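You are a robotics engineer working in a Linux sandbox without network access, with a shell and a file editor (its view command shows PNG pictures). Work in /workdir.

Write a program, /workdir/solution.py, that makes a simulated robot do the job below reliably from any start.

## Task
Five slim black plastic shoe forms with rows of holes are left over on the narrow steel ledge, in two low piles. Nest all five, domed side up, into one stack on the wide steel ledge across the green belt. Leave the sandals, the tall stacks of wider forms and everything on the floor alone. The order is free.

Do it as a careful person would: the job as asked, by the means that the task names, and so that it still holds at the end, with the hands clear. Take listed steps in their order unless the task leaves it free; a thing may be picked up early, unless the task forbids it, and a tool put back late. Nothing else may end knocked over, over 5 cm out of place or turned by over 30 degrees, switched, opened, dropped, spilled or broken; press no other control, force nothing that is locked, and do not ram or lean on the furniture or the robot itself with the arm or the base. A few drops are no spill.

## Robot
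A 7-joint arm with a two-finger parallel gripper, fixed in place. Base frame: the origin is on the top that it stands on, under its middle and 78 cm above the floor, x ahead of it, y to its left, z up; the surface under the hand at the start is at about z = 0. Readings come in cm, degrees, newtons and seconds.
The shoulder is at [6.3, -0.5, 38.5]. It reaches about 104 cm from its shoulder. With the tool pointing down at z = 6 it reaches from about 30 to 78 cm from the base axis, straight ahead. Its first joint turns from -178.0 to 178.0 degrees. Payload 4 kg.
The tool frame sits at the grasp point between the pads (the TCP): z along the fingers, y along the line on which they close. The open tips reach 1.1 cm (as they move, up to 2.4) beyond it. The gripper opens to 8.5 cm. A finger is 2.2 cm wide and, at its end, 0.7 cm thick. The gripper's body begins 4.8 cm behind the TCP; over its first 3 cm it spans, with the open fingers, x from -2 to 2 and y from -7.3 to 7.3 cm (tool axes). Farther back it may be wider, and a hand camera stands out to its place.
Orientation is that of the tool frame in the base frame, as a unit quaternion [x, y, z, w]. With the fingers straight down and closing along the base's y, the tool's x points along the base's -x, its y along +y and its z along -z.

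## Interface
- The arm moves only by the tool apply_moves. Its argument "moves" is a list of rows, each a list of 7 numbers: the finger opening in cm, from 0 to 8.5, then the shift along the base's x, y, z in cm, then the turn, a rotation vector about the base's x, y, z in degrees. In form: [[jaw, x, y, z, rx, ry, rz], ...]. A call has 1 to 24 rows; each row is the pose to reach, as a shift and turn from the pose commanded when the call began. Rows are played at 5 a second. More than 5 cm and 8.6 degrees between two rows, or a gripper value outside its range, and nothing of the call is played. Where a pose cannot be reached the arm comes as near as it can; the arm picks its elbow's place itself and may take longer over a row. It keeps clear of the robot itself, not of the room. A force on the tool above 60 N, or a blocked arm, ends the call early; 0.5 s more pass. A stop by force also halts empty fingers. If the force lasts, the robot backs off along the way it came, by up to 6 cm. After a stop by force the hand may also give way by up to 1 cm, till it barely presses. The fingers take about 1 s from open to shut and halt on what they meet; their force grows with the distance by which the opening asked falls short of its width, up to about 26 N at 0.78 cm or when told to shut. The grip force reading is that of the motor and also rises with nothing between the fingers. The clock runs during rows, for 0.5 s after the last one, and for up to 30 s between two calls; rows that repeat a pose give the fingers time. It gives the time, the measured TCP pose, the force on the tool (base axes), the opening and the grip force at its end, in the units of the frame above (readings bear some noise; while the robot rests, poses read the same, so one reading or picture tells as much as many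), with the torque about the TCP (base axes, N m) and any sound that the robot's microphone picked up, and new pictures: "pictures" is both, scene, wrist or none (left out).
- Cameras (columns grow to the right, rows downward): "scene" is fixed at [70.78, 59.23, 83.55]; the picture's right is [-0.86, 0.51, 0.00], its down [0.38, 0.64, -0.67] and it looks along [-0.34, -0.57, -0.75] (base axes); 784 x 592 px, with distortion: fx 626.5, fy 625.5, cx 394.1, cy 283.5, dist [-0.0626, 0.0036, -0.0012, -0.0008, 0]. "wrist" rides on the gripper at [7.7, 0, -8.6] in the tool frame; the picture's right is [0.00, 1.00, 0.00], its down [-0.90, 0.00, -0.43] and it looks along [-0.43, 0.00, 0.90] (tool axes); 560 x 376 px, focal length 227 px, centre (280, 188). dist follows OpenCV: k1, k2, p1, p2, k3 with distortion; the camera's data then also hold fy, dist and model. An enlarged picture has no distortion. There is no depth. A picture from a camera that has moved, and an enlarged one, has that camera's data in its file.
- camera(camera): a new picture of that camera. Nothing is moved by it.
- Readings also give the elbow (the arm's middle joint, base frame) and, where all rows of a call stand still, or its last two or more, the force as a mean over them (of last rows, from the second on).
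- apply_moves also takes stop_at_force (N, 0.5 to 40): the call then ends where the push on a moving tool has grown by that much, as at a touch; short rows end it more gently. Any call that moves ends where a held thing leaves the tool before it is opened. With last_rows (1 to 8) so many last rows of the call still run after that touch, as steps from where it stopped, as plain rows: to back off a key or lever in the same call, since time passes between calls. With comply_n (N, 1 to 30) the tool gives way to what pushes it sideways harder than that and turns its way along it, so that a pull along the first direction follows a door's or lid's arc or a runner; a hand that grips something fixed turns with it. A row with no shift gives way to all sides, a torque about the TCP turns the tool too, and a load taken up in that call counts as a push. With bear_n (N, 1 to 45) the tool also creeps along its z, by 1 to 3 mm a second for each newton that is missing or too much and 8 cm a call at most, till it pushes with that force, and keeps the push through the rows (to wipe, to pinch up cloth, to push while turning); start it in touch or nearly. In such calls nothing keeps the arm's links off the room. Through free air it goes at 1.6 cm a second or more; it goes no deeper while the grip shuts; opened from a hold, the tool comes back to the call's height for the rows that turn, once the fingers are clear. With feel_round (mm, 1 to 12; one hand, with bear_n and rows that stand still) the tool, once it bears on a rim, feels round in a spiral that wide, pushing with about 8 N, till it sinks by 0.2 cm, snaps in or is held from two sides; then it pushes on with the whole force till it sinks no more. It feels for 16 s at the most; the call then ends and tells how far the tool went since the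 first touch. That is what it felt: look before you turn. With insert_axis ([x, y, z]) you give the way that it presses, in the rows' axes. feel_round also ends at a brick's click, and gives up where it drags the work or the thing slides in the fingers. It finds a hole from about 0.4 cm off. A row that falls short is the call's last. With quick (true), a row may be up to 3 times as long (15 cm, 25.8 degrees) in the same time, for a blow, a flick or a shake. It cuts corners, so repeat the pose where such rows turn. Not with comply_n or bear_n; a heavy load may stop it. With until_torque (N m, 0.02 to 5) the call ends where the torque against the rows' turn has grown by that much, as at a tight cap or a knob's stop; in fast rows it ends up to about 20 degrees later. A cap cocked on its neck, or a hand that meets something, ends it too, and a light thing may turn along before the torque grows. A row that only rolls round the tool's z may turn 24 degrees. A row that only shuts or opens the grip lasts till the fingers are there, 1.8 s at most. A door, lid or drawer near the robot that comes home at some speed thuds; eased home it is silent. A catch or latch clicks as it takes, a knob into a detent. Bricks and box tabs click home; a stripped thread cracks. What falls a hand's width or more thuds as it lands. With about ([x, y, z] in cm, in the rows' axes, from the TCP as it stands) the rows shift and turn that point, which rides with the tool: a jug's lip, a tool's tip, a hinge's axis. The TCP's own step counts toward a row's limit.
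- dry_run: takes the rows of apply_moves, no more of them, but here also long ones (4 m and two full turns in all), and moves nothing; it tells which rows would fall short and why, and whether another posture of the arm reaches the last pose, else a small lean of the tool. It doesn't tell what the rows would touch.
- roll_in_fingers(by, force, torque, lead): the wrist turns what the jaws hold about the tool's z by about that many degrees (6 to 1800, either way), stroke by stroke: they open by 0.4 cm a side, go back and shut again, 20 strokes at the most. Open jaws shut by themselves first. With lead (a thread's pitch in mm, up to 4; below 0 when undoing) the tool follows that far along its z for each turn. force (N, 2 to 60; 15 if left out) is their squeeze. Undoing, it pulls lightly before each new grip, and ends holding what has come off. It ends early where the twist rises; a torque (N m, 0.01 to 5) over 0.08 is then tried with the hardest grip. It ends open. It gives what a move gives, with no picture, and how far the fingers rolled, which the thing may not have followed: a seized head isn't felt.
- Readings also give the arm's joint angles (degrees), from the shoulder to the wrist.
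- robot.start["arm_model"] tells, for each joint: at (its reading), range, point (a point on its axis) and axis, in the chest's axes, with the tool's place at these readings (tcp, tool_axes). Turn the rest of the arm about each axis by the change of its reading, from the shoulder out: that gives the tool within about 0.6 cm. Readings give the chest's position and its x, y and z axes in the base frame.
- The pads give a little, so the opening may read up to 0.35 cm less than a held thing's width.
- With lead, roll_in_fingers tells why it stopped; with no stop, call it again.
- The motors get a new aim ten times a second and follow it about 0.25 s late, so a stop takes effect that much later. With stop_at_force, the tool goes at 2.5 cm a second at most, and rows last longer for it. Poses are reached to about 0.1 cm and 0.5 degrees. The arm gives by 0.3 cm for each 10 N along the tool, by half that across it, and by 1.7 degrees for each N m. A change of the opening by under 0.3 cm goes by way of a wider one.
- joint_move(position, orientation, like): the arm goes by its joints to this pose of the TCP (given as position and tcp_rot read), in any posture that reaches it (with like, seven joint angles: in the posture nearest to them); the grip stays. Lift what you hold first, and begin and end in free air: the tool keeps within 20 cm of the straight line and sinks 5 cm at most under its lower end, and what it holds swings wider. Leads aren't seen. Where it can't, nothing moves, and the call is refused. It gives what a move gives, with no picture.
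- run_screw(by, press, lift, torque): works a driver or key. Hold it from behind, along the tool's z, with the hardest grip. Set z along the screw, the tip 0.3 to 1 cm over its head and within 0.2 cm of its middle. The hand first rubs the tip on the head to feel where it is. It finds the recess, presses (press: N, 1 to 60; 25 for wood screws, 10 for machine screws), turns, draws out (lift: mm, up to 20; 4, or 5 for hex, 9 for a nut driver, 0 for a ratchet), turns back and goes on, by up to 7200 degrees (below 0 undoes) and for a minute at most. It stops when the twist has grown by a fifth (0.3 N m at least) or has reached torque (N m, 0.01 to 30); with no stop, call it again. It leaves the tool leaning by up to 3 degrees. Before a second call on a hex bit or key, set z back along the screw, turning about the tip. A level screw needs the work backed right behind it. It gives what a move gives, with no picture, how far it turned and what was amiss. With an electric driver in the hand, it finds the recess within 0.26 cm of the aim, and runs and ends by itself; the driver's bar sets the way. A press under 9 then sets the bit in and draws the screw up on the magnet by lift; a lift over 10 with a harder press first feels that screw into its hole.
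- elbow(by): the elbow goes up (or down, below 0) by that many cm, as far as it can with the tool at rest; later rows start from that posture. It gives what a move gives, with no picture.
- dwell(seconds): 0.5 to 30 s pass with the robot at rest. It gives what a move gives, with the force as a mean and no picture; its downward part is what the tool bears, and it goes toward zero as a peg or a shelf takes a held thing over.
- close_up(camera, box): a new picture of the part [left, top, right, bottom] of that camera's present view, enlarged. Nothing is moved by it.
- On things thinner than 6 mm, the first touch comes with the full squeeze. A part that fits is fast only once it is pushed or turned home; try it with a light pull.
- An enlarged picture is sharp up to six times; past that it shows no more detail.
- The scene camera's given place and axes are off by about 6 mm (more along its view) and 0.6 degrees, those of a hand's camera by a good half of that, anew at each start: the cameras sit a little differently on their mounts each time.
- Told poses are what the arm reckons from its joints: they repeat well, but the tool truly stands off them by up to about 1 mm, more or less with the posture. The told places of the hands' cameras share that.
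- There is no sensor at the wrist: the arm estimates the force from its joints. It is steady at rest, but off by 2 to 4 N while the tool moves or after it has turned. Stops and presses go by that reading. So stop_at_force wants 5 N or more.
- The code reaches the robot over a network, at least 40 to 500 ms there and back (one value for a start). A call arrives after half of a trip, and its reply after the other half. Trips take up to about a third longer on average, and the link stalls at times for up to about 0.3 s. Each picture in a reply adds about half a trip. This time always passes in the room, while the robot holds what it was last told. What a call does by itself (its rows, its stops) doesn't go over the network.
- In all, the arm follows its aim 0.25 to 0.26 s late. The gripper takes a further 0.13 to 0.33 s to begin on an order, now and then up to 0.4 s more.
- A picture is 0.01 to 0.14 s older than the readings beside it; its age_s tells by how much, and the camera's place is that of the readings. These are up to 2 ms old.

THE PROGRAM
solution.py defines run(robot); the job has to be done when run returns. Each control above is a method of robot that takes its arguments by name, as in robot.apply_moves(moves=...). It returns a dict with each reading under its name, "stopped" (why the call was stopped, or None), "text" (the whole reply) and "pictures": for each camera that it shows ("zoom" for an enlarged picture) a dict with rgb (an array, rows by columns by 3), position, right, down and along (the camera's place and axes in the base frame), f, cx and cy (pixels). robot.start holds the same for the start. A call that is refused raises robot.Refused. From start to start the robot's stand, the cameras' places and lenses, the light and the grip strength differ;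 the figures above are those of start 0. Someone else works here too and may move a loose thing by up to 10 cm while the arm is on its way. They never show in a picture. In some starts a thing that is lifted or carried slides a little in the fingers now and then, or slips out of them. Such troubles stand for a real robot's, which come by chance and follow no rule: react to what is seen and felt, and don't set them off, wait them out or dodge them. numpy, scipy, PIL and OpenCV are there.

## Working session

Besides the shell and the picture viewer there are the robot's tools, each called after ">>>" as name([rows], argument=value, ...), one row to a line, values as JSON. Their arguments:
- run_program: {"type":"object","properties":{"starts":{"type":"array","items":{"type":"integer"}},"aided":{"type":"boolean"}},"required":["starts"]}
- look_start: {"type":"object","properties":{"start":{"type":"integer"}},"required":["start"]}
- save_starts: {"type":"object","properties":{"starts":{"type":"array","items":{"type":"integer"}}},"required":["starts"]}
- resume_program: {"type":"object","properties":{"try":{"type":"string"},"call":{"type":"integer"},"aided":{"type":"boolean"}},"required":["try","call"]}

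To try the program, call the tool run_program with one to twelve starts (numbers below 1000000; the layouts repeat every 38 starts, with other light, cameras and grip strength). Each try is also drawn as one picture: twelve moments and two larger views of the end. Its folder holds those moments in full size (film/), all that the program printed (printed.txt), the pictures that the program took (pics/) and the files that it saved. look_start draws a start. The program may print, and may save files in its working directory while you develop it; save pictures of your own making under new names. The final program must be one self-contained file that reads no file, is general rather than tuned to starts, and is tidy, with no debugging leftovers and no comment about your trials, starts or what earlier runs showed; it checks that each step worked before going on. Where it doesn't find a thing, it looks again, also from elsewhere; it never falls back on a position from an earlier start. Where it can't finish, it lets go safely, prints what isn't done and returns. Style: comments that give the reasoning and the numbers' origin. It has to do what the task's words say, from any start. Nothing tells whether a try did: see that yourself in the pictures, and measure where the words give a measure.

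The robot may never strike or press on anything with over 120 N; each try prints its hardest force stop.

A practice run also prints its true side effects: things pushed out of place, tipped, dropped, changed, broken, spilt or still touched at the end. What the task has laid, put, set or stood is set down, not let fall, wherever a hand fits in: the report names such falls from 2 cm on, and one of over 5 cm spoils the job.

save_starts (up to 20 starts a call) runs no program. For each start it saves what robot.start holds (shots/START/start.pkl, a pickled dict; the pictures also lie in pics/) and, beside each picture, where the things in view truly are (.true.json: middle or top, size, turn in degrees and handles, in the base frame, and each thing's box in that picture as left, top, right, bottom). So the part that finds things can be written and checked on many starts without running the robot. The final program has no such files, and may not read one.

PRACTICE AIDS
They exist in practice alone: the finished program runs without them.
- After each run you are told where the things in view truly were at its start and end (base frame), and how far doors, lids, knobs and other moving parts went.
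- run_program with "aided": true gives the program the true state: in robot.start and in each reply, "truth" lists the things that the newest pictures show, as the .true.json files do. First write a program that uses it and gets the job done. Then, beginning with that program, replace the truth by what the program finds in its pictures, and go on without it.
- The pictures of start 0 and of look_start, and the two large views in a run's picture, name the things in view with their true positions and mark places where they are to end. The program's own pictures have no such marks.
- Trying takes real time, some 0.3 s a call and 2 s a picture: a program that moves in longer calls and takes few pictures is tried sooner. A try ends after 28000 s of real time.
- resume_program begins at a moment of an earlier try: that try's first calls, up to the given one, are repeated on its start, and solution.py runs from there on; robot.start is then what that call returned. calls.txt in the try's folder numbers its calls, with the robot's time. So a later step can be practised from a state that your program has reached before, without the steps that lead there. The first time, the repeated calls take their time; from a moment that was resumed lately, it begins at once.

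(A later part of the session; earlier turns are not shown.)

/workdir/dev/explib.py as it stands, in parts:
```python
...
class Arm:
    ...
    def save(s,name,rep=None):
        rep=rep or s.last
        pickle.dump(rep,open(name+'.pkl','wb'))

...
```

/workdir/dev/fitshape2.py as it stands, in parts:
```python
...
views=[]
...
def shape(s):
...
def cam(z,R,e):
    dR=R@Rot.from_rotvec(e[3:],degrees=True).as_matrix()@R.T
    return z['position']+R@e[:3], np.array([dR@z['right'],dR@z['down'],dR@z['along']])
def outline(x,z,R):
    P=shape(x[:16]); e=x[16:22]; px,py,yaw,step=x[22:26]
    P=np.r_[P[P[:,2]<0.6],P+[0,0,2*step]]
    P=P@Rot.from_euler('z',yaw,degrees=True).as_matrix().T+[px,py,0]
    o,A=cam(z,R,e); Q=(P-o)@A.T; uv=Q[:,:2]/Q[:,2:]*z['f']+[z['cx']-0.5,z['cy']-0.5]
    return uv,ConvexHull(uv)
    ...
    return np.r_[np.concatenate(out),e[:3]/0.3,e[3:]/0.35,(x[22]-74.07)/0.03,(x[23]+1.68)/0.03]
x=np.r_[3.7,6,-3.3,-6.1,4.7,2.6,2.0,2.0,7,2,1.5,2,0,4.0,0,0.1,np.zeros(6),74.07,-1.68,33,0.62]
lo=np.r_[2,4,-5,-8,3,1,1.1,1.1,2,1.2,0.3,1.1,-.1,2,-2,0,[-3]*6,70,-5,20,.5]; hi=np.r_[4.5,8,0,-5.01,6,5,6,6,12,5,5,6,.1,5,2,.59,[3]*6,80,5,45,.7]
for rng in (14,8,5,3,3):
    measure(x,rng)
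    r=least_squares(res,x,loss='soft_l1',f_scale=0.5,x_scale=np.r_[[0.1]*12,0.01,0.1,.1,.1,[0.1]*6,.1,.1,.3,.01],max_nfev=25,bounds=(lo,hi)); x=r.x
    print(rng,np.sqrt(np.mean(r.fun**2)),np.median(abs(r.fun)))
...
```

View /tmp/v/c.png

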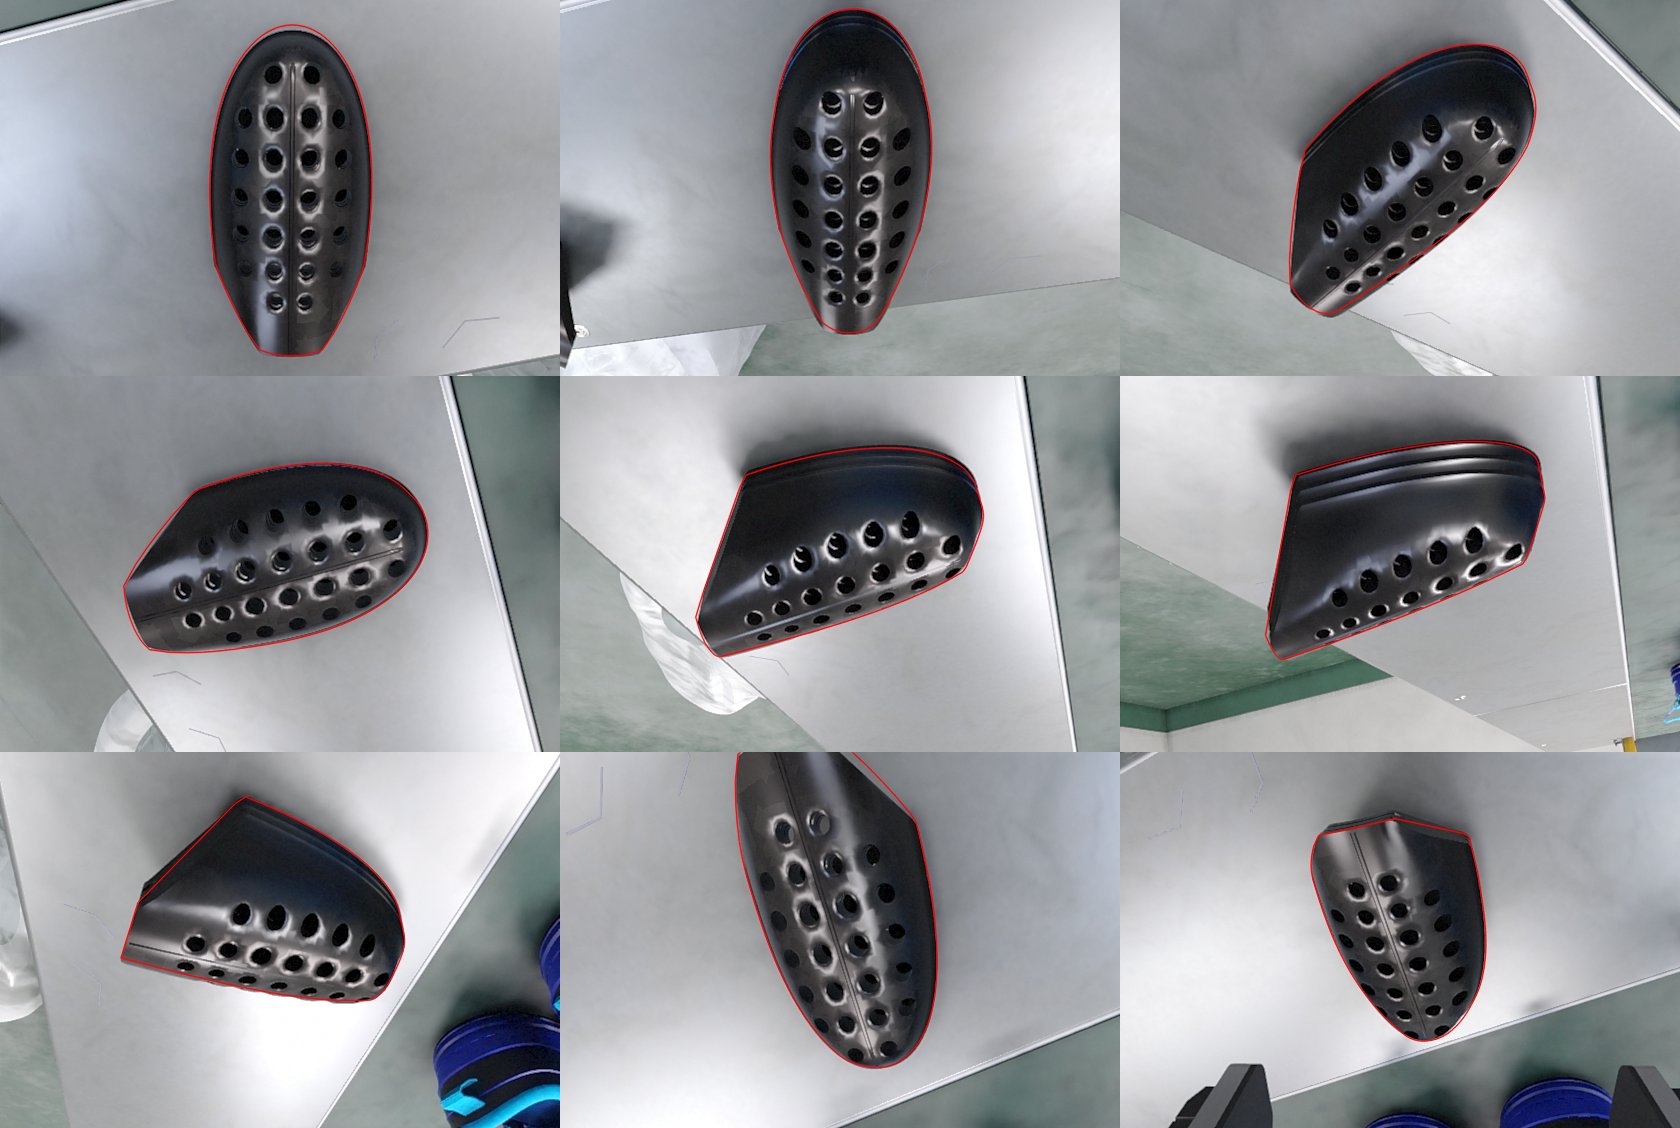

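```bash
cd /workdir/dev; sed -i 's/P=np.r_\[P\[P\[:,2\]<0.6\],P+\[0,0,2\*step\]\]/P=np.r_[P,P+[0,x[26],2*step]]/; s/74.07,-1.68,33,0.62\]/74.07,-1.68,33,0.61,0]/; s/70,-5,20,.5\]/70,-5,20,.59,-.3]/; s/80,5,45,.7\]/80,5,45,.63,.3]/; s/\[0.1\]\*6,.1,.1,.3,.01\]/[0.1]*6,.1,.1,.3,.01,.1]/' fitshape2.py; sed -i 's/^lo=np.r_\[2,4,-5,-8,3,1,1.1,1.1,2,1.2,0.3,1.1/lo=np.r_[2,4,-5,-8,3,1,1.0,1.0,2,1.2,0.3,1.0/' fitshape2.py; time python3 fitshape2.py
```

```text
14 2.2980483952873003 0.8000609447375382
8 1.761786739919814 0.7677985489606556
5 1.485835193889375 0.8119583888848609
3 1.1777606119952928 0.7173611908863222
3 1.1562596124576787 0.6800262054017878
{'W': 3.518, 'yt': 6.006, 'yr0': -3.305, 'yr1': -6.065, 'H1': 4.697, 'H0': 2.304, 'p': 2.547, 'q': 1.0, 'a': 10.736, 'e': 2.023, 'b': 1.163, 'f': 1.077, 'tap': 0.037, 'cut': 4.307, 'bow': -0.067, 'lip': 0.288} [ 0.465 -0.249  0.648  0.197 -1.066  0.073 74.183 -1.668 32.807  0.63
 -0.038]
[-3.588 -6.065  0.   ] [3.588 6.006 4.697]
-6.07 h 4.7 [1.189 1.189 1.189 1.189 1.189 1.189 1.189 1.189 1.189 1.189 0.909]
-5.07 h 4.49 [2.269 2.269 2.269 2.269 2.269 2.269 2.269 2.134 1.818 1.382 0.   ]
-4.11 h 4.3 [2.975 2.975 2.975 2.975 2.879 2.665 2.421 2.131 1.76  1.195 0.   ]
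-3.2 h 4.12 [3.497 3.484 3.288 3.135 2.927 2.693 2.421 2.093 1.658 0.847 0.   ]
-1.91 h 3.86 [3.574 3.558 3.345 3.177 2.945 2.682 2.37  1.977 1.399 0.    0.   ]
-1.1 h 3.7 [3.588 3.568 3.347 3.17  2.924 2.641 2.303 1.862 1.125 0.    0.   ]
0.02 h 3.47 [3.554 3.528 3.299 3.11  2.846 2.537 2.154 1.621 0.    0.    0.   ]
1.05 h 3.27 [3.457 3.422 3.192 2.995 2.716 2.383 1.957 1.291 0.    0.    0.   ]
1.98 h 3.09 [3.301 3.247 3.033 2.83  2.541 2.189 1.718 0.797 0.    0.    0.   ]
3.08 h 2.87 [3.009 2.881 2.744 2.543 2.25  1.884 1.345 0.    0.    0.    0.   ]
3.99 h 2.69 [2.63  2.612 2.382 2.192 1.91  1.543 0.932 0.    0.    0.    0.   ]
5.05 h 2.13 [1.927 1.867 1.692 1.501 1.191 0.631 0.    0.    0.    0.    0.   ]
real	0m21.190s
user	0m29.783s
sys	0m0.052s
```

View /tmp/v/c.png

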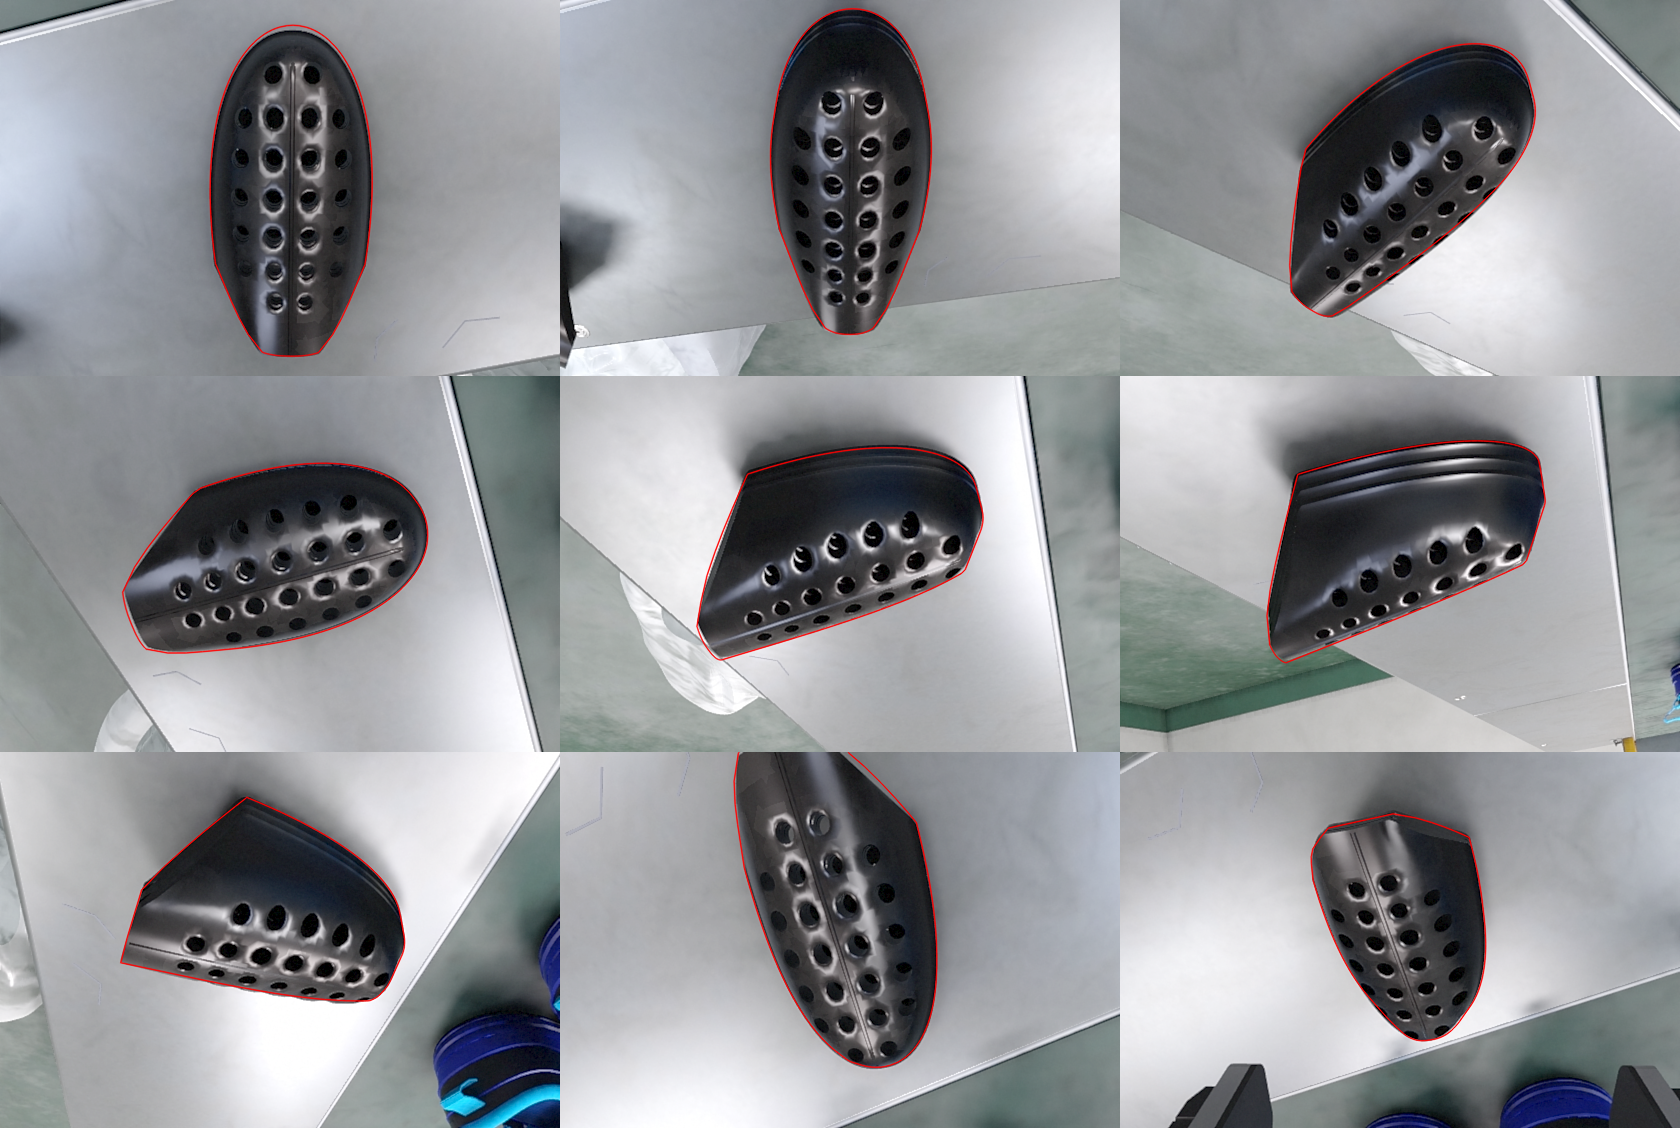

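```bash
cd /workdir/dev; python3 - <<'E'
import pickle,glob,numpy as np
for s in range(6,15):
    d=pickle.load(open(f'/workdir/runs/008_start{s}/data.pkl','rb'))
    r=d[1][1]; w=r['pictures']['wrist']
    from scipy.spatial.transform import Rotation as Rot
    R=Rot.from_quat(r['tcp_rot']).as_matrix()
    print(s,{k:v for k,v in w.items() if k not in('rgb','position','right','down','along')},(R.T@(w['position']-np.array(r['position']))).round(2),(R.T@w['along']).round(3),(R.T@w['right']).round(3))
D='/workdir/runs/003_start0/'
for k in range(9):
    z=pickle.load(open(D+f'z{k}.pkl','rb')); v=pickle.load(open(D+f'v{k}.pkl','rb'))
    w=z['pictures']['zoom']; print({k:v for k,v in w.items() if k not in('rgb',)}, v['position'],v['tcp_rot'],v['pictures']['wrist']['position'], z.get('position'))
E
```

```text
6 {'f': 227.1, 'cx': 280.0, 'cy': 188.0, 'age_s': 0.023} [ 7.73  0.03 -8.62] [-0.432  0.001  0.902] [ 0.002  1.    -0.001]
7 {'f': 227.1, 'cx': 280.0, 'cy': 188.0, 'age_s': 0.105} [ 7.75  0.03 -8.59] [-0.43  -0.001  0.903] [-0.002  1.    -0.   ]
8 {'f': 227.1, 'cx': 280.0, 'cy': 188.0, 'age_s': 0.013} [ 7.6  -0.03 -8.62] [-0.43   0.001  0.903] [ 0.001  1.    -0.001]
9 {'f': 227.1, 'cx': 280.0, 'cy': 188.0, 'age_s': 0.027} [ 7.66 -0.08 -8.64] [-0.431  0.002  0.902] [ 0.     1.    -0.002]
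10 {'f': 227.1, 'cx': 280.0, 'cy': 188.0, 'age_s': 0.049} [ 7.61  0.03 -8.64] [-0.431 -0.001  0.902] [0.002 1.    0.003]
11 {'f': 227.1, 'cx': 280.0, 'cy': 188.0, 'age_s': 0.027} [ 7.62  0.   -8.62] [-0.43  -0.001  0.903] [0.    1.    0.001]
12 {'f': 227.1, 'cx': 280.0, 'cy': 188.0, 'age_s': 0.034} [ 7.63  0.04 -8.61] [-0.431 -0.     0.902] [-0.  1.  0.]
13 {'f': 227.1, 'cx': 280.0, 'cy': 188.0, 'age_s': 0.023} [ 7.76 -0.04 -8.61] [-0.428  0.     0.904] [-0.     1.    -0.001]
14 {'f': 227.1, 'cx': 280.0, 'cy': 188.0, 'age_s': 0.046} [ 7.67  0.03 -8.62] [-0.43   0.     0.903] [-0.  1. -0.]
{'position': array([72.91,  0.2 , 26.88]), 'right': array([ 0.8375,  0.5465, -0.0021]), 'down': array([ 0.4936, -0.7547,  0.4322]), 'along': array([ 0.2346, -0.3629, -0.9018]), 'f': 530.5, 'cx': 281.2, 'cy': 385.3, 'age_s': 0.038} [77.03, -6.22, 18.29] [0.476, 0.879, -0.001, 0.0] [72.91  0.2  26.89] None
{'position': array([67.23,  9.01, 20.95]), 'right': array([ 0.8392,  0.5438, -0.0032]), 'down': array([ 0.348 , -0.5326,  0.7716]), 'along': array([ 0.4177, -0.6487, -0.6362]), 'f': 485.3, 'cx': 281.1, 'cy': 320.5, 'age_s': 0.021} [72.93, 0.11, 16.42] [0.466, 0.858, -0.105, 0.189] [67.23  9.01 20.95] None
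{'position': array([61.62,  0.53, 20.85]), 'right': array([1.715e-01, 9.852e-01, 3.000e-04]), 'down': array([ 0.6266, -0.1093,  0.7716]), 'along': array([ 0.7603, -0.1322, -0.636 ]), 'f': 485.3, 'cx': 283.2, 'cy': 320.5, 'age_s': 0.02} [71.99, -1.29, 16.31] [0.084, 0.973, -0.019, 0.216] [61.63  0.54 20.86] None
{'position': array([68.44, -2.28, 25.69]), 'right': array([-0.3446,  0.938 , -0.0357]), 'down': array([0.7805, 0.3074, 0.5444]), 'along': array([ 0.5217,  0.1597, -0.8381]), 'f': 517.6, 'cx': 294.8, 'cy': 371.4, 'age_s': 0.046} [76.67, 0.47, 18.28] [-0.175, 0.982, -0.007, 0.068] [68.43 -2.27 25.77] None
{'position': array([60.03, -7.72, 19.53]), 'right': array([-0.352 ,  0.9339,  0.0616]), 'down': array([0.524 , 0.1421, 0.8398]), 'along': array([ 0.7756,  0.3279, -0.5394]), 'f': 499.5, 'cx': 288.8, 'cy': 318.8, 'age_s': 0.038} [70.25, -3.66, 16.26] [-0.164, 0.947, 0.078, 0.264] [60.03 -7.74 19.51] None
{'position': array([ 52.31, -12.73,  14.43]), 'right': array([-0.3871,  0.9102,  0.1472]), 'down': array([ 0.187 , -0.0788,  0.9791]), 'along': array([ 0.9028,  0.4066, -0.1397]), 'f': 597.3, 'cx': 282.6, 'cy': 373.4, 'age_s': 0.028} [62.81, -8.5, 16.06] [-0.141, 0.868, 0.158, 0.449] [ 52.3  -12.74  14.4 ] None
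{'position': array([ 66.71, -14.41,  19.55]), 'right': array([-0.8867,  0.4581,  0.0625]), 'down': array([0.2947, 0.4557, 0.84  ]), 'along': array([ 0.3563,  0.7632, -0.5392]), 'f': 490.9, 'cx': 322.1, 'cy': 326.3, 'age_s': 0.041} [71.56, -4.51, 16.32] [-0.492, 0.826, 0.168, 0.219] [ 66.71 -14.44  19.56] None
{'position': array([71.99, -6.22, 25.76]), 'right': array([-0.9376, -0.346 , -0.0354]), 'down': array([-0.3089,  0.7818,  0.5416]), 'along': array([-0.1597,  0.5187, -0.8398]), 'f': 514.5, 'cx': 349.1, 'cy': 419.0, 'age_s': 0.032} [69.14, 2.04, 18.19] [0.819, -0.57, -0.043, -0.051] [71.99 -6.22 25.73] None
{'position': array([ 75.87, -12.17,  21.69]), 'right': array([-0.9373, -0.3467, -0.035 ]), 'down': array([-0.3093,  0.7817,  0.5415]), 'along': array([-0.1603,  0.5185, -0.84  ]), 'f': 477.1, 'cx': 310.5, 'cy': 220.6, 'age_s': 0.02} [73.02, -3.89, 14.17] [0.819, -0.57, -0.042, -0.051] [ 75.88 -12.16  21.69] None
```

```bash
cd /workdir/dev; cat > fitshape3.py <<'E'
import pickle,numpy as np,cv2,sys
from scipy.spatial.transform import Rotation as Rot
from scipy.optimize import least_squares
from scipy.spatial import ConvexHull
from scipy import ndimage as ndi
exec(open('fitshape2.py').read().split('def outline')[0])
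NV=9
def outline(x,k):
    z,g,R,_=views[k]
    P=shape(x[:16]); e=x[16:22]+np.r_[x[28+3*k:31+3*k],0,0,0]; px,py,yaw,step=x[22:26]
    P=np.r_[P,P+[0,x[26],2*step]]
    P=P@Rot.from_euler('z',yaw,degrees=True).as_matrix().T+[px,py,0]
    o,A=cam(z,R,e); Q=(P-o)@A.T; uv=Q[:,:2]/Q[:,2:]*z['f']*(1+x[27])+[z['cx']-0.5,z['cy']-0.5]
    return uv,ConvexHull(uv)
def measure(x,rng):
    for j,v in enumerate(views):
        z,g,R,_=v; uv,h=outline(x,j); V=uv[h.vertices]; V=np.r_[V,V[:1]]
        L=np.r_[0,np.cumsum(np.linalg.norm(np.diff(V,axis=0),axis=1))]; s=np.arange(0,L[-1],4.)
        at=lambda s:np.c_[np.interp(s%L[-1],L,V[:,0]),np.interp(s%L[-1],L,V[:,1])]
        c=at(s); t=at(s+2)-at(s-2); t/=np.linalg.norm(t,axis=1)[:,None]; n=np.c_[t[:,1],-t[:,0]]
        o=np.arange(-rng,rng+.01,0.25); S=c[:,None]+o[None,:,None]*n[:,None]
        I=ndi.map_coordinates(g,[S[...,1],S[...,0]],order=3,mode='nearest'); G=np.gradient(I,axis=1)*4
        k=G.argmax(1); ok=(G.max(1)>4)&(k>0)&(k<len(o)-1)&(c[:,1]>3)&(c[:,1]<372)
        v[3]=(c+o[k][:,None]*n)[ok]
def res(x):
    out=[]
    for k,(z,g,R,c) in enumerate(views):
        uv,h=outline(x,k); out.append((c@h.equations[:,:2].T+h.equations[:,2]).max(1))
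    e=x[16:22]
    return np.r_[np.concatenate(out),e[:3]/0.3,e[3:]/0.35,(x[22]-74.07)/0.01,(x[23]+1.68)/0.01,x[27]/0.003,x[28:]/0.02]
x=np.r_[np.load('shape.npy'),0,np.zeros(27)]
lo=np.r_[2,4,-5,-8,3,1,.9,.9,2,1.2,0.3,.9,-.1,2,-2,0,[-3]*6,70,-5,20,.59,-.3,[-1]*28]; hi=np.r_[4.5,8,0,-5.01,6,5,6,6,12,5,5,6,.1,5,2,.59,[3]*6,80,5,45,.631,.3,[1]*28]
for rng in (8,5,3):
    measure(x,rng)
    r=least_squares(res,x,loss='soft_l1',f_scale=0.5,x_scale=np.r_[[0.1]*12,0.01,0.1,.1,.1,[0.1]*6,.1,.1,.3,.01,.1,.01,[.1]*27],max_nfev=20,bounds=(lo,hi)); x=r.x
    print(rng,np.sqrt(np.mean(r.fun**2)),np.median(abs(r.fun)))
np.set_printoptions(precision=3,suppress=True)
print(dict(zip(names,x[:16].round(3).tolist())),x[16:28],x[28:].reshape(-1,3))
np.save('shape3.npy',x)
P=shape(x[:16]); print(P.min(0),P.max(0))
for y in (-6,-5,-4,-3,-2,-1,0,1,2,3,4,5):
    ys=P[np.argmin(abs(P[:,1]-y)),1]; Q=P[(P[:,1]==ys)&(P[:,0]>=0)]; Q=Q[np.argsort(Q[:,2])]
    print(round(ys,2),'h',Q[:,2].max().round(2),np.interp([0,.3,.6,1,1.5,2,2.5,3,3.5,4,4.5],Q[:,2],Q[:,0]))
E
time python3 fitshape3.py
```

```text
8 1.5265518715633983 0.3562639475128009
5 0.8927880313869982 0.2895901194544024
3 0.8719451133843688 0.2722614371360379
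{'W': 3.395, 'yt': 5.766, 'yr0': -3.166, 'yr1': -5.744, 'H1': 4.441, 'H0': 2.113, 'p': 2.618, 'q': 0.9, 'a': 10.099, 'e': 2.068, 'b': 1.136, 'f': 1.105, 'tap': 0.034, 'cut': 4.073, 'bow': 0.238, 'lip': 0.065} [ 0.177 -0.323  1.612  0.148 -0.476 -0.63  74.131 -1.676 33.59   0.631
 -0.058  0.001] [[ 0.059  0.     0.071]
 [-0.005 -0.02   0.001]
 [ 0.069  0.001  0.025]
 [-0.006 -0.028 -0.007]
 [-0.087 -0.017 -0.006]
 [-0.039  0.007 -0.005]
 [ 0.034  0.011  0.063]
 [ 0.195  0.008 -0.006]
 [-0.311  0.009 -0.028]]
[-3.464 -5.744  0.   ] [3.464 5.766 4.441]
-5.74 h 4.44 [1.15 1.15 1.15 1.15 1.15 1.15 1.15 1.15 1.15 1.15 0.  ]
-4.79 h 4.27 [2.185 2.185 2.185 2.185 2.185 2.185 2.185 1.948 1.604 1.068 0.   ]
-3.88 h 4.1 [2.866 2.866 2.866 2.866 2.714 2.49  2.236 1.931 1.526 0.753 0.   ]
-3.01 h 3.93 [3.388 3.256 3.135 2.97  2.751 2.508 2.228 1.884 1.4   0.    0.   ]
-2.18 h 3.77 [3.439 3.3   3.172 2.997 2.763 2.503 2.197 1.807 1.209 0.    0.   ]
-1.01 h 3.54 [3.464 3.316 3.178 2.989 2.734 2.445 2.096 1.627 0.583 0.    0.   ]
0.06 h 3.33 [3.428 3.272 3.127 2.926 2.654 2.339 1.942 1.353 0.    0.    0.   ]
1.04 h 3.13 [3.334 3.173 3.023 2.814 2.525 2.184 1.737 0.937 0.    0.    0.   ]
1.93 h 2.94 [3.185 3.022 2.869 2.655 2.356 1.992 1.484 0.    0.    0.    0.   ]
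2.97 h 2.72 [2.906 2.747 2.595 2.381 2.076 1.69  1.069 0.    0.    0.    0.   ]
4.04 h 2.49 [2.445 2.299 2.159 1.96  1.667 1.266 0.    0.    0.    0.    0.   ]
4.99 h 1.7 [1.754 1.603 1.451 1.212 0.747 0.    0.    0.    0.    0.    0.   ]
real	0m22.642s
user	0m26.952s
sys	0m0.115s
```

```bash
cd /workdir/dev; cat > calibtest.py <<'E'
import pickle,numpy as np,cv2,sys
from scipy.spatial.transform import Rotation as Rot
from scipy.optimize import least_squares
from scipy.spatial import ConvexHull
from scipy import ndimage as ndi
exec(open('fitshape2.py').read().split('def outline')[0])
np.set_printoptions(precision=3,suppress=True,linewidth=160)
P0=shape(np.load('shape3.npy')[:16])*1.051; P0=P0[ConvexHull(P0).vertices]
print(len(P0),P0.min(0),P0.max(0))
def proj(v,X,c):
    z,R=v['pic'],v['R']; o,A=cam(z,R,c[:6]); Q=(X-o)@A.T; u=Q[:,:2]/Q[:,2:]
    u=u*(1+c[7]*(u**2).sum(1))[:,None]
    return u*z['f']*(1+c[6])+[z['cx']-0.5+c[8],z['cy']-0.5+c[9]]
def place(p,n):
    return np.r_[P0,P0+[0,0,0.61*(n-1)]]@Rot.from_euler('z',p[2],degrees=True).as_matrix().T+[p[0],p[1],0]
def measure(v,c,rng):
    X=place(v['p'],v['n']); uv=proj(v,X,c); h=ConvexHull(uv).vertices; h=np.r_[h,h[0]]; V=uv[h]
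    L=np.r_[0,np.cumsum(np.linalg.norm(np.diff(V,axis=0),axis=1))]; s=np.arange(0,L[-1],3.)
    at=lambda s,V:np.stack([np.interp(s%L[-1],L,V[:,i]) for i in range(V.shape[1])],1)
    X=at(s,X[h]); q=proj(v,X,c); t=at(s+1,V)-at(s-1,V); t/=np.linalg.norm(t,axis=1)[:,None]; n=np.c_[t[:,1],-t[:,0]]
    o=np.arange(-rng,rng+.01,0.25); S=q[:,None]+o[None,:,None]*n[:,None]
    I=ndi.map_coordinates(v['g'],[S[...,1],S[...,0]],order=3,mode='nearest',prefilter=False); G=np.gradient(I,axis=1)*4
    k=G.argmax(1); ok=(G.max(1)>3)&(k>0)&(k<len(o)-1)&(q[:,1]>3)&(q[:,1]<372)
    v['m']=X[ok],(q+o[k][:,None]*n)[ok],n[ok]
for s in range(6,15):
    d=pickle.load(open(f'/workdir/runs/008_start{s}/data.pkl','rb')); V=[]; pile=0
    for tag,r in d:
        if tag=='high': pile+=1
        if tag in('high','calib','pre'):
            T=[t for t in r['truth'] if t['name'].startswith('slim')]
            w=r['pictures']['wrist']; aim=w['position']-w['along']*w['position'][2]/w['along'][2]
            T=[t for t in T if np.linalg.norm(np.array(t['centre'][:2])-(aim[:2] if tag=='calib' else r['position'][:2]))<10]
            if not T: continue
            p=np.mean([t['centre'][:2]+[t['yaw']] for t in T],0)
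            V.append(dict(tag=tag,pic=w,R=Rot.from_quat(r['tcp_rot']).as_matrix(),g=ndi.spline_filter(w['rgb'].astype(np.float32).mean(2)),p=p,n=4-pile))
    for free in ([0,1,2,3,4,5],[0,1,2,3,4,5,6,7]):
        c=np.zeros(10)
        def res(x):
            c[free]=x
            return np.r_[np.concatenate([((proj(v,v['m'][0],c)-v['m'][1])*v['m'][2]).sum(1) for v in V]),c/[.3,.3,.3,.3,.3,.3,.03,.03,2,2]]
        x=c[free].copy()
        for rng in (10,8,5,3,2):
            for v in V: measure(v,c,rng)
            r=least_squares(res,x,loss='soft_l1',f_scale=0.5); x=r.x; res(x)
        print(s,c[:8],'med',np.median(abs(r.fun)).round(2),[float(np.median(abs(((proj(v,v['m'][0],c)-v['m'][1])*v['m'][2]).sum(1))).round(2)) for v in V])
E
time python3 calibtest.py
```

```text
1381 [-3.641 -6.037  0.   ] [3.641 6.06  4.668]
6 [-0.056  0.199 -0.251 -0.226  0.204 -0.201  0.     0.   ] med 0.25 [0.26, 0.25, 0.52, 0.24, 0.24, 0.24, 0.26]
6 [-0.09   0.195 -0.147 -0.233  0.173 -0.209 -0.006  0.005] med 0.26 [0.25, 0.26, 0.51, 0.24, 0.25, 0.25, 0.25]
7 [-0.182 -0.106  0.122  0.109 -0.077  0.264  0.     0.   ] med 0.45 [0.29, 0.47, 0.28, 0.26, 0.53, 0.28, 0.48]
7 [-0.269 -0.105  0.392  0.114 -0.16   0.274 -0.015  0.011] med 0.34 [0.25, 0.48, 0.27, 0.25, 0.52, 0.26, 0.46]
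8 [ 0.383  0.074 -0.283  0.091  0.204 -0.282  0.     0.   ] med 0.43 [0.47, 0.29, 0.23, 0.52, 0.45, 0.22, 0.3]
8 [ 0.371  0.079 -0.182  0.089  0.131 -0.248 -0.    -0.064] med 0.42 [0.47, 0.27, 0.24, 0.52, 0.45, 0.22, 0.3]
9 [ 0.209 -0.45   0.05   0.031 -0.802  0.368  0.     0.   ] med 0.3 [0.26, 0.31, 0.2, 0.76, 0.25, 0.48, 0.26]
9 [ 0.189 -0.453  0.095  0.027 -0.809  0.363 -0.002 -0.   ] med 0.3 [0.26, 0.31, 0.21, 0.93, 0.25, 0.47, 0.26]
10 [ 0.17   0.094  0.23  -0.157 -0.36   0.638  0.     0.   ] med 0.27 [0.27, 0.27, 0.29, 0.26, 0.25, 0.51, 0.28]
10 [ 0.102  0.093  0.452 -0.165 -0.437  0.641 -0.013  0.016] med 0.28 [0.27, 0.28, 0.28, 0.27, 0.24, 0.5, 0.27]
11 [-0.204 -0.351  0.344 -0.109  0.691 -0.088  0.     0.   ] med 0.26 [0.25, 0.25, 0.25, 0.76, 0.24, 0.25, 0.24]
11 [-0.176 -0.352  0.283 -0.117  0.693 -0.081  0.005 -0.023] med 0.26 [0.26, 0.26, 0.24, 0.76, 0.25, 0.25, 0.24]
12 [-0.293 -0.345  0.728 -0.506  0.075 -0.557  0.     0.   ] med 0.49 [0.26, 0.49, 0.27, 0.26, 0.77, 0.5, 0.74]
12 [-0.213 -0.347  0.481 -0.508  0.156 -0.544  0.012  0.013] med 0.49 [0.24, 0.48, 0.27, 0.28, 0.77, 0.52, 0.73]
13 [-0.136  0.245  0.414  0.106 -0.194 -0.15   0.     0.   ] med 0.25 [0.25, 0.25, 0.27, 0.25, 0.24, 0.25, 0.26]
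13 [-0.169  0.243  0.551  0.095 -0.269 -0.131 -0.006 -0.01 ] med 0.25 [0.25, 0.24, 0.26, 0.25, 0.22, 0.26, 0.26]
14 [-0.121 -0.175  0.312  0.196  0.716 -0.083  0.     0.   ] med 0.53 [0.5, 0.48, 0.27, 1.13, 0.52, 0.67, 0.69]
14 [-0.419 -0.184  1.299  0.156  0.375 -0.013 -0.045 -0.049] med 0.58 [0.2, 0.46, 0.26, 1.03, 0.76, 0.6, 0.73]
real	0m2.666s
user	0m2.706s
sys	0m0.093s
```

```bash
cd /workdir/dev; python3 - <<'E'
import numpy as np
exec(open('fitshape2.py').read().split('def cam')[0])
W,yt,yr0,yr1,H1,H0,p,q,a,e,b,f,tap,cut,bow,lip=np.load('shape3.npy')[:16]; k=1.051
for Y in (6.04,5.9,5.6,5.2,4.8,4.0,3.0,2.0,1.0,0,-1,-2,-3.33,-4.2,-5.1,-6.04):
    y=Y/k; u=(yt-y)/(yt-yr1); d=yt-y
    w=W*(1-np.clip(1-d/a,0,1)**e)**(1/e)*(1+tap*(y-yr0)); h=(H0+(H1-H0)*u+bow*u*(1-u))*(1-np.clip(1-d/b,0,1)**f)**(1/f)
    print(Y,round(w*k,2),round(h*k,2),round(np.clip((yr0-y)/(yr0-yr1),0,1)*cut*k,2))
print(p,q)
E
cat > /tmp/v/o.py <<'E'
import pickle,numpy as np,cv2
rows=[]
for s in (6,7,8,10,12,14):
    d=pickle.load(open(f'/workdir/runs/008_start{s}/data.pkl','rb'))
    g=np.arange(-90,90,0.5); X,Y=np.meshgrid(np.arange(110,-10,-0.5),-g,indexing='ij'); P=np.stack([X,Y,0*X],-1)
    best=np.zeros(X.shape)+1e9; out=np.zeros(X.shape+(3,),np.uint8)
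    for tag,r in d:
        if tag!='survey': continue
        w=r['pictures']['wrist']; Q=(P-w['position'])@np.array([w['right'],w['down'],w['along']]).T
        u=(Q[...,0]/Q[...,2]*w['f']+w['cx']-.5).astype('f4'); v=(Q[...,1]/Q[...,2]*w['f']+w['cy']-.5).astype('f4')
        ok=(Q[...,2]>1)&(u>0)&(u<559)&(v>0)&((v<215)|((v<320)&(abs(u-280)<70)))
        dist=np.where(ok,np.linalg.norm(P-w['position'],axis=-1),2e9)
        im=cv2.remap(w['rgb'],u,v,cv2.INTER_LINEAR); m=dist<best; out[m]=im[m]; best=np.minimum(best,dist)
    f=cv2.GaussianBlur(out.astype('f4'),(0,0),1)+8; l=np.log(f)
    gr=l[...,1]-(l[...,0]+l[...,2])/2; bl=l[...,2]-(l[...,0]+l[...,1])/2
    c=lambda a:cv2.cvtColor(np.clip(a,0,255).astype('u1'),cv2.COLOR_GRAY2BGR)
    rows.append(np.vstack([out[...,::-1],c(100+gr*700),c(100+bl*250)]))
cv2.imwrite('/tmp/v/a.png',np.vstack([np.hstack(rows[:3]),np.hstack(rows[3:])]))
E
python3 /tmp/v/o.py
```

```text
6.04 0.32 0.06 0.0
5.9 0.86 0.4 0.0
5.6 1.42 1.05 0.0
5.2 1.88 1.87 0.0
4.8 2.22 2.5 0.0
4.0 2.7 2.67 0.0
3.0 3.09 2.89 0.0
2.0 3.35 3.1 0.0
1.0 3.52 3.31 0.0
0 3.61 3.51 0.0
-1 3.64 3.71 0.0
-2 3.63 3.91 0.0
-3.33 3.55 4.16 0.0
-4.2 3.46 4.33 1.38
-5.1 3.36 4.5 2.8
-6.04 3.25 4.67 4.28
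2.618432285857438 0.9000000000003757
```

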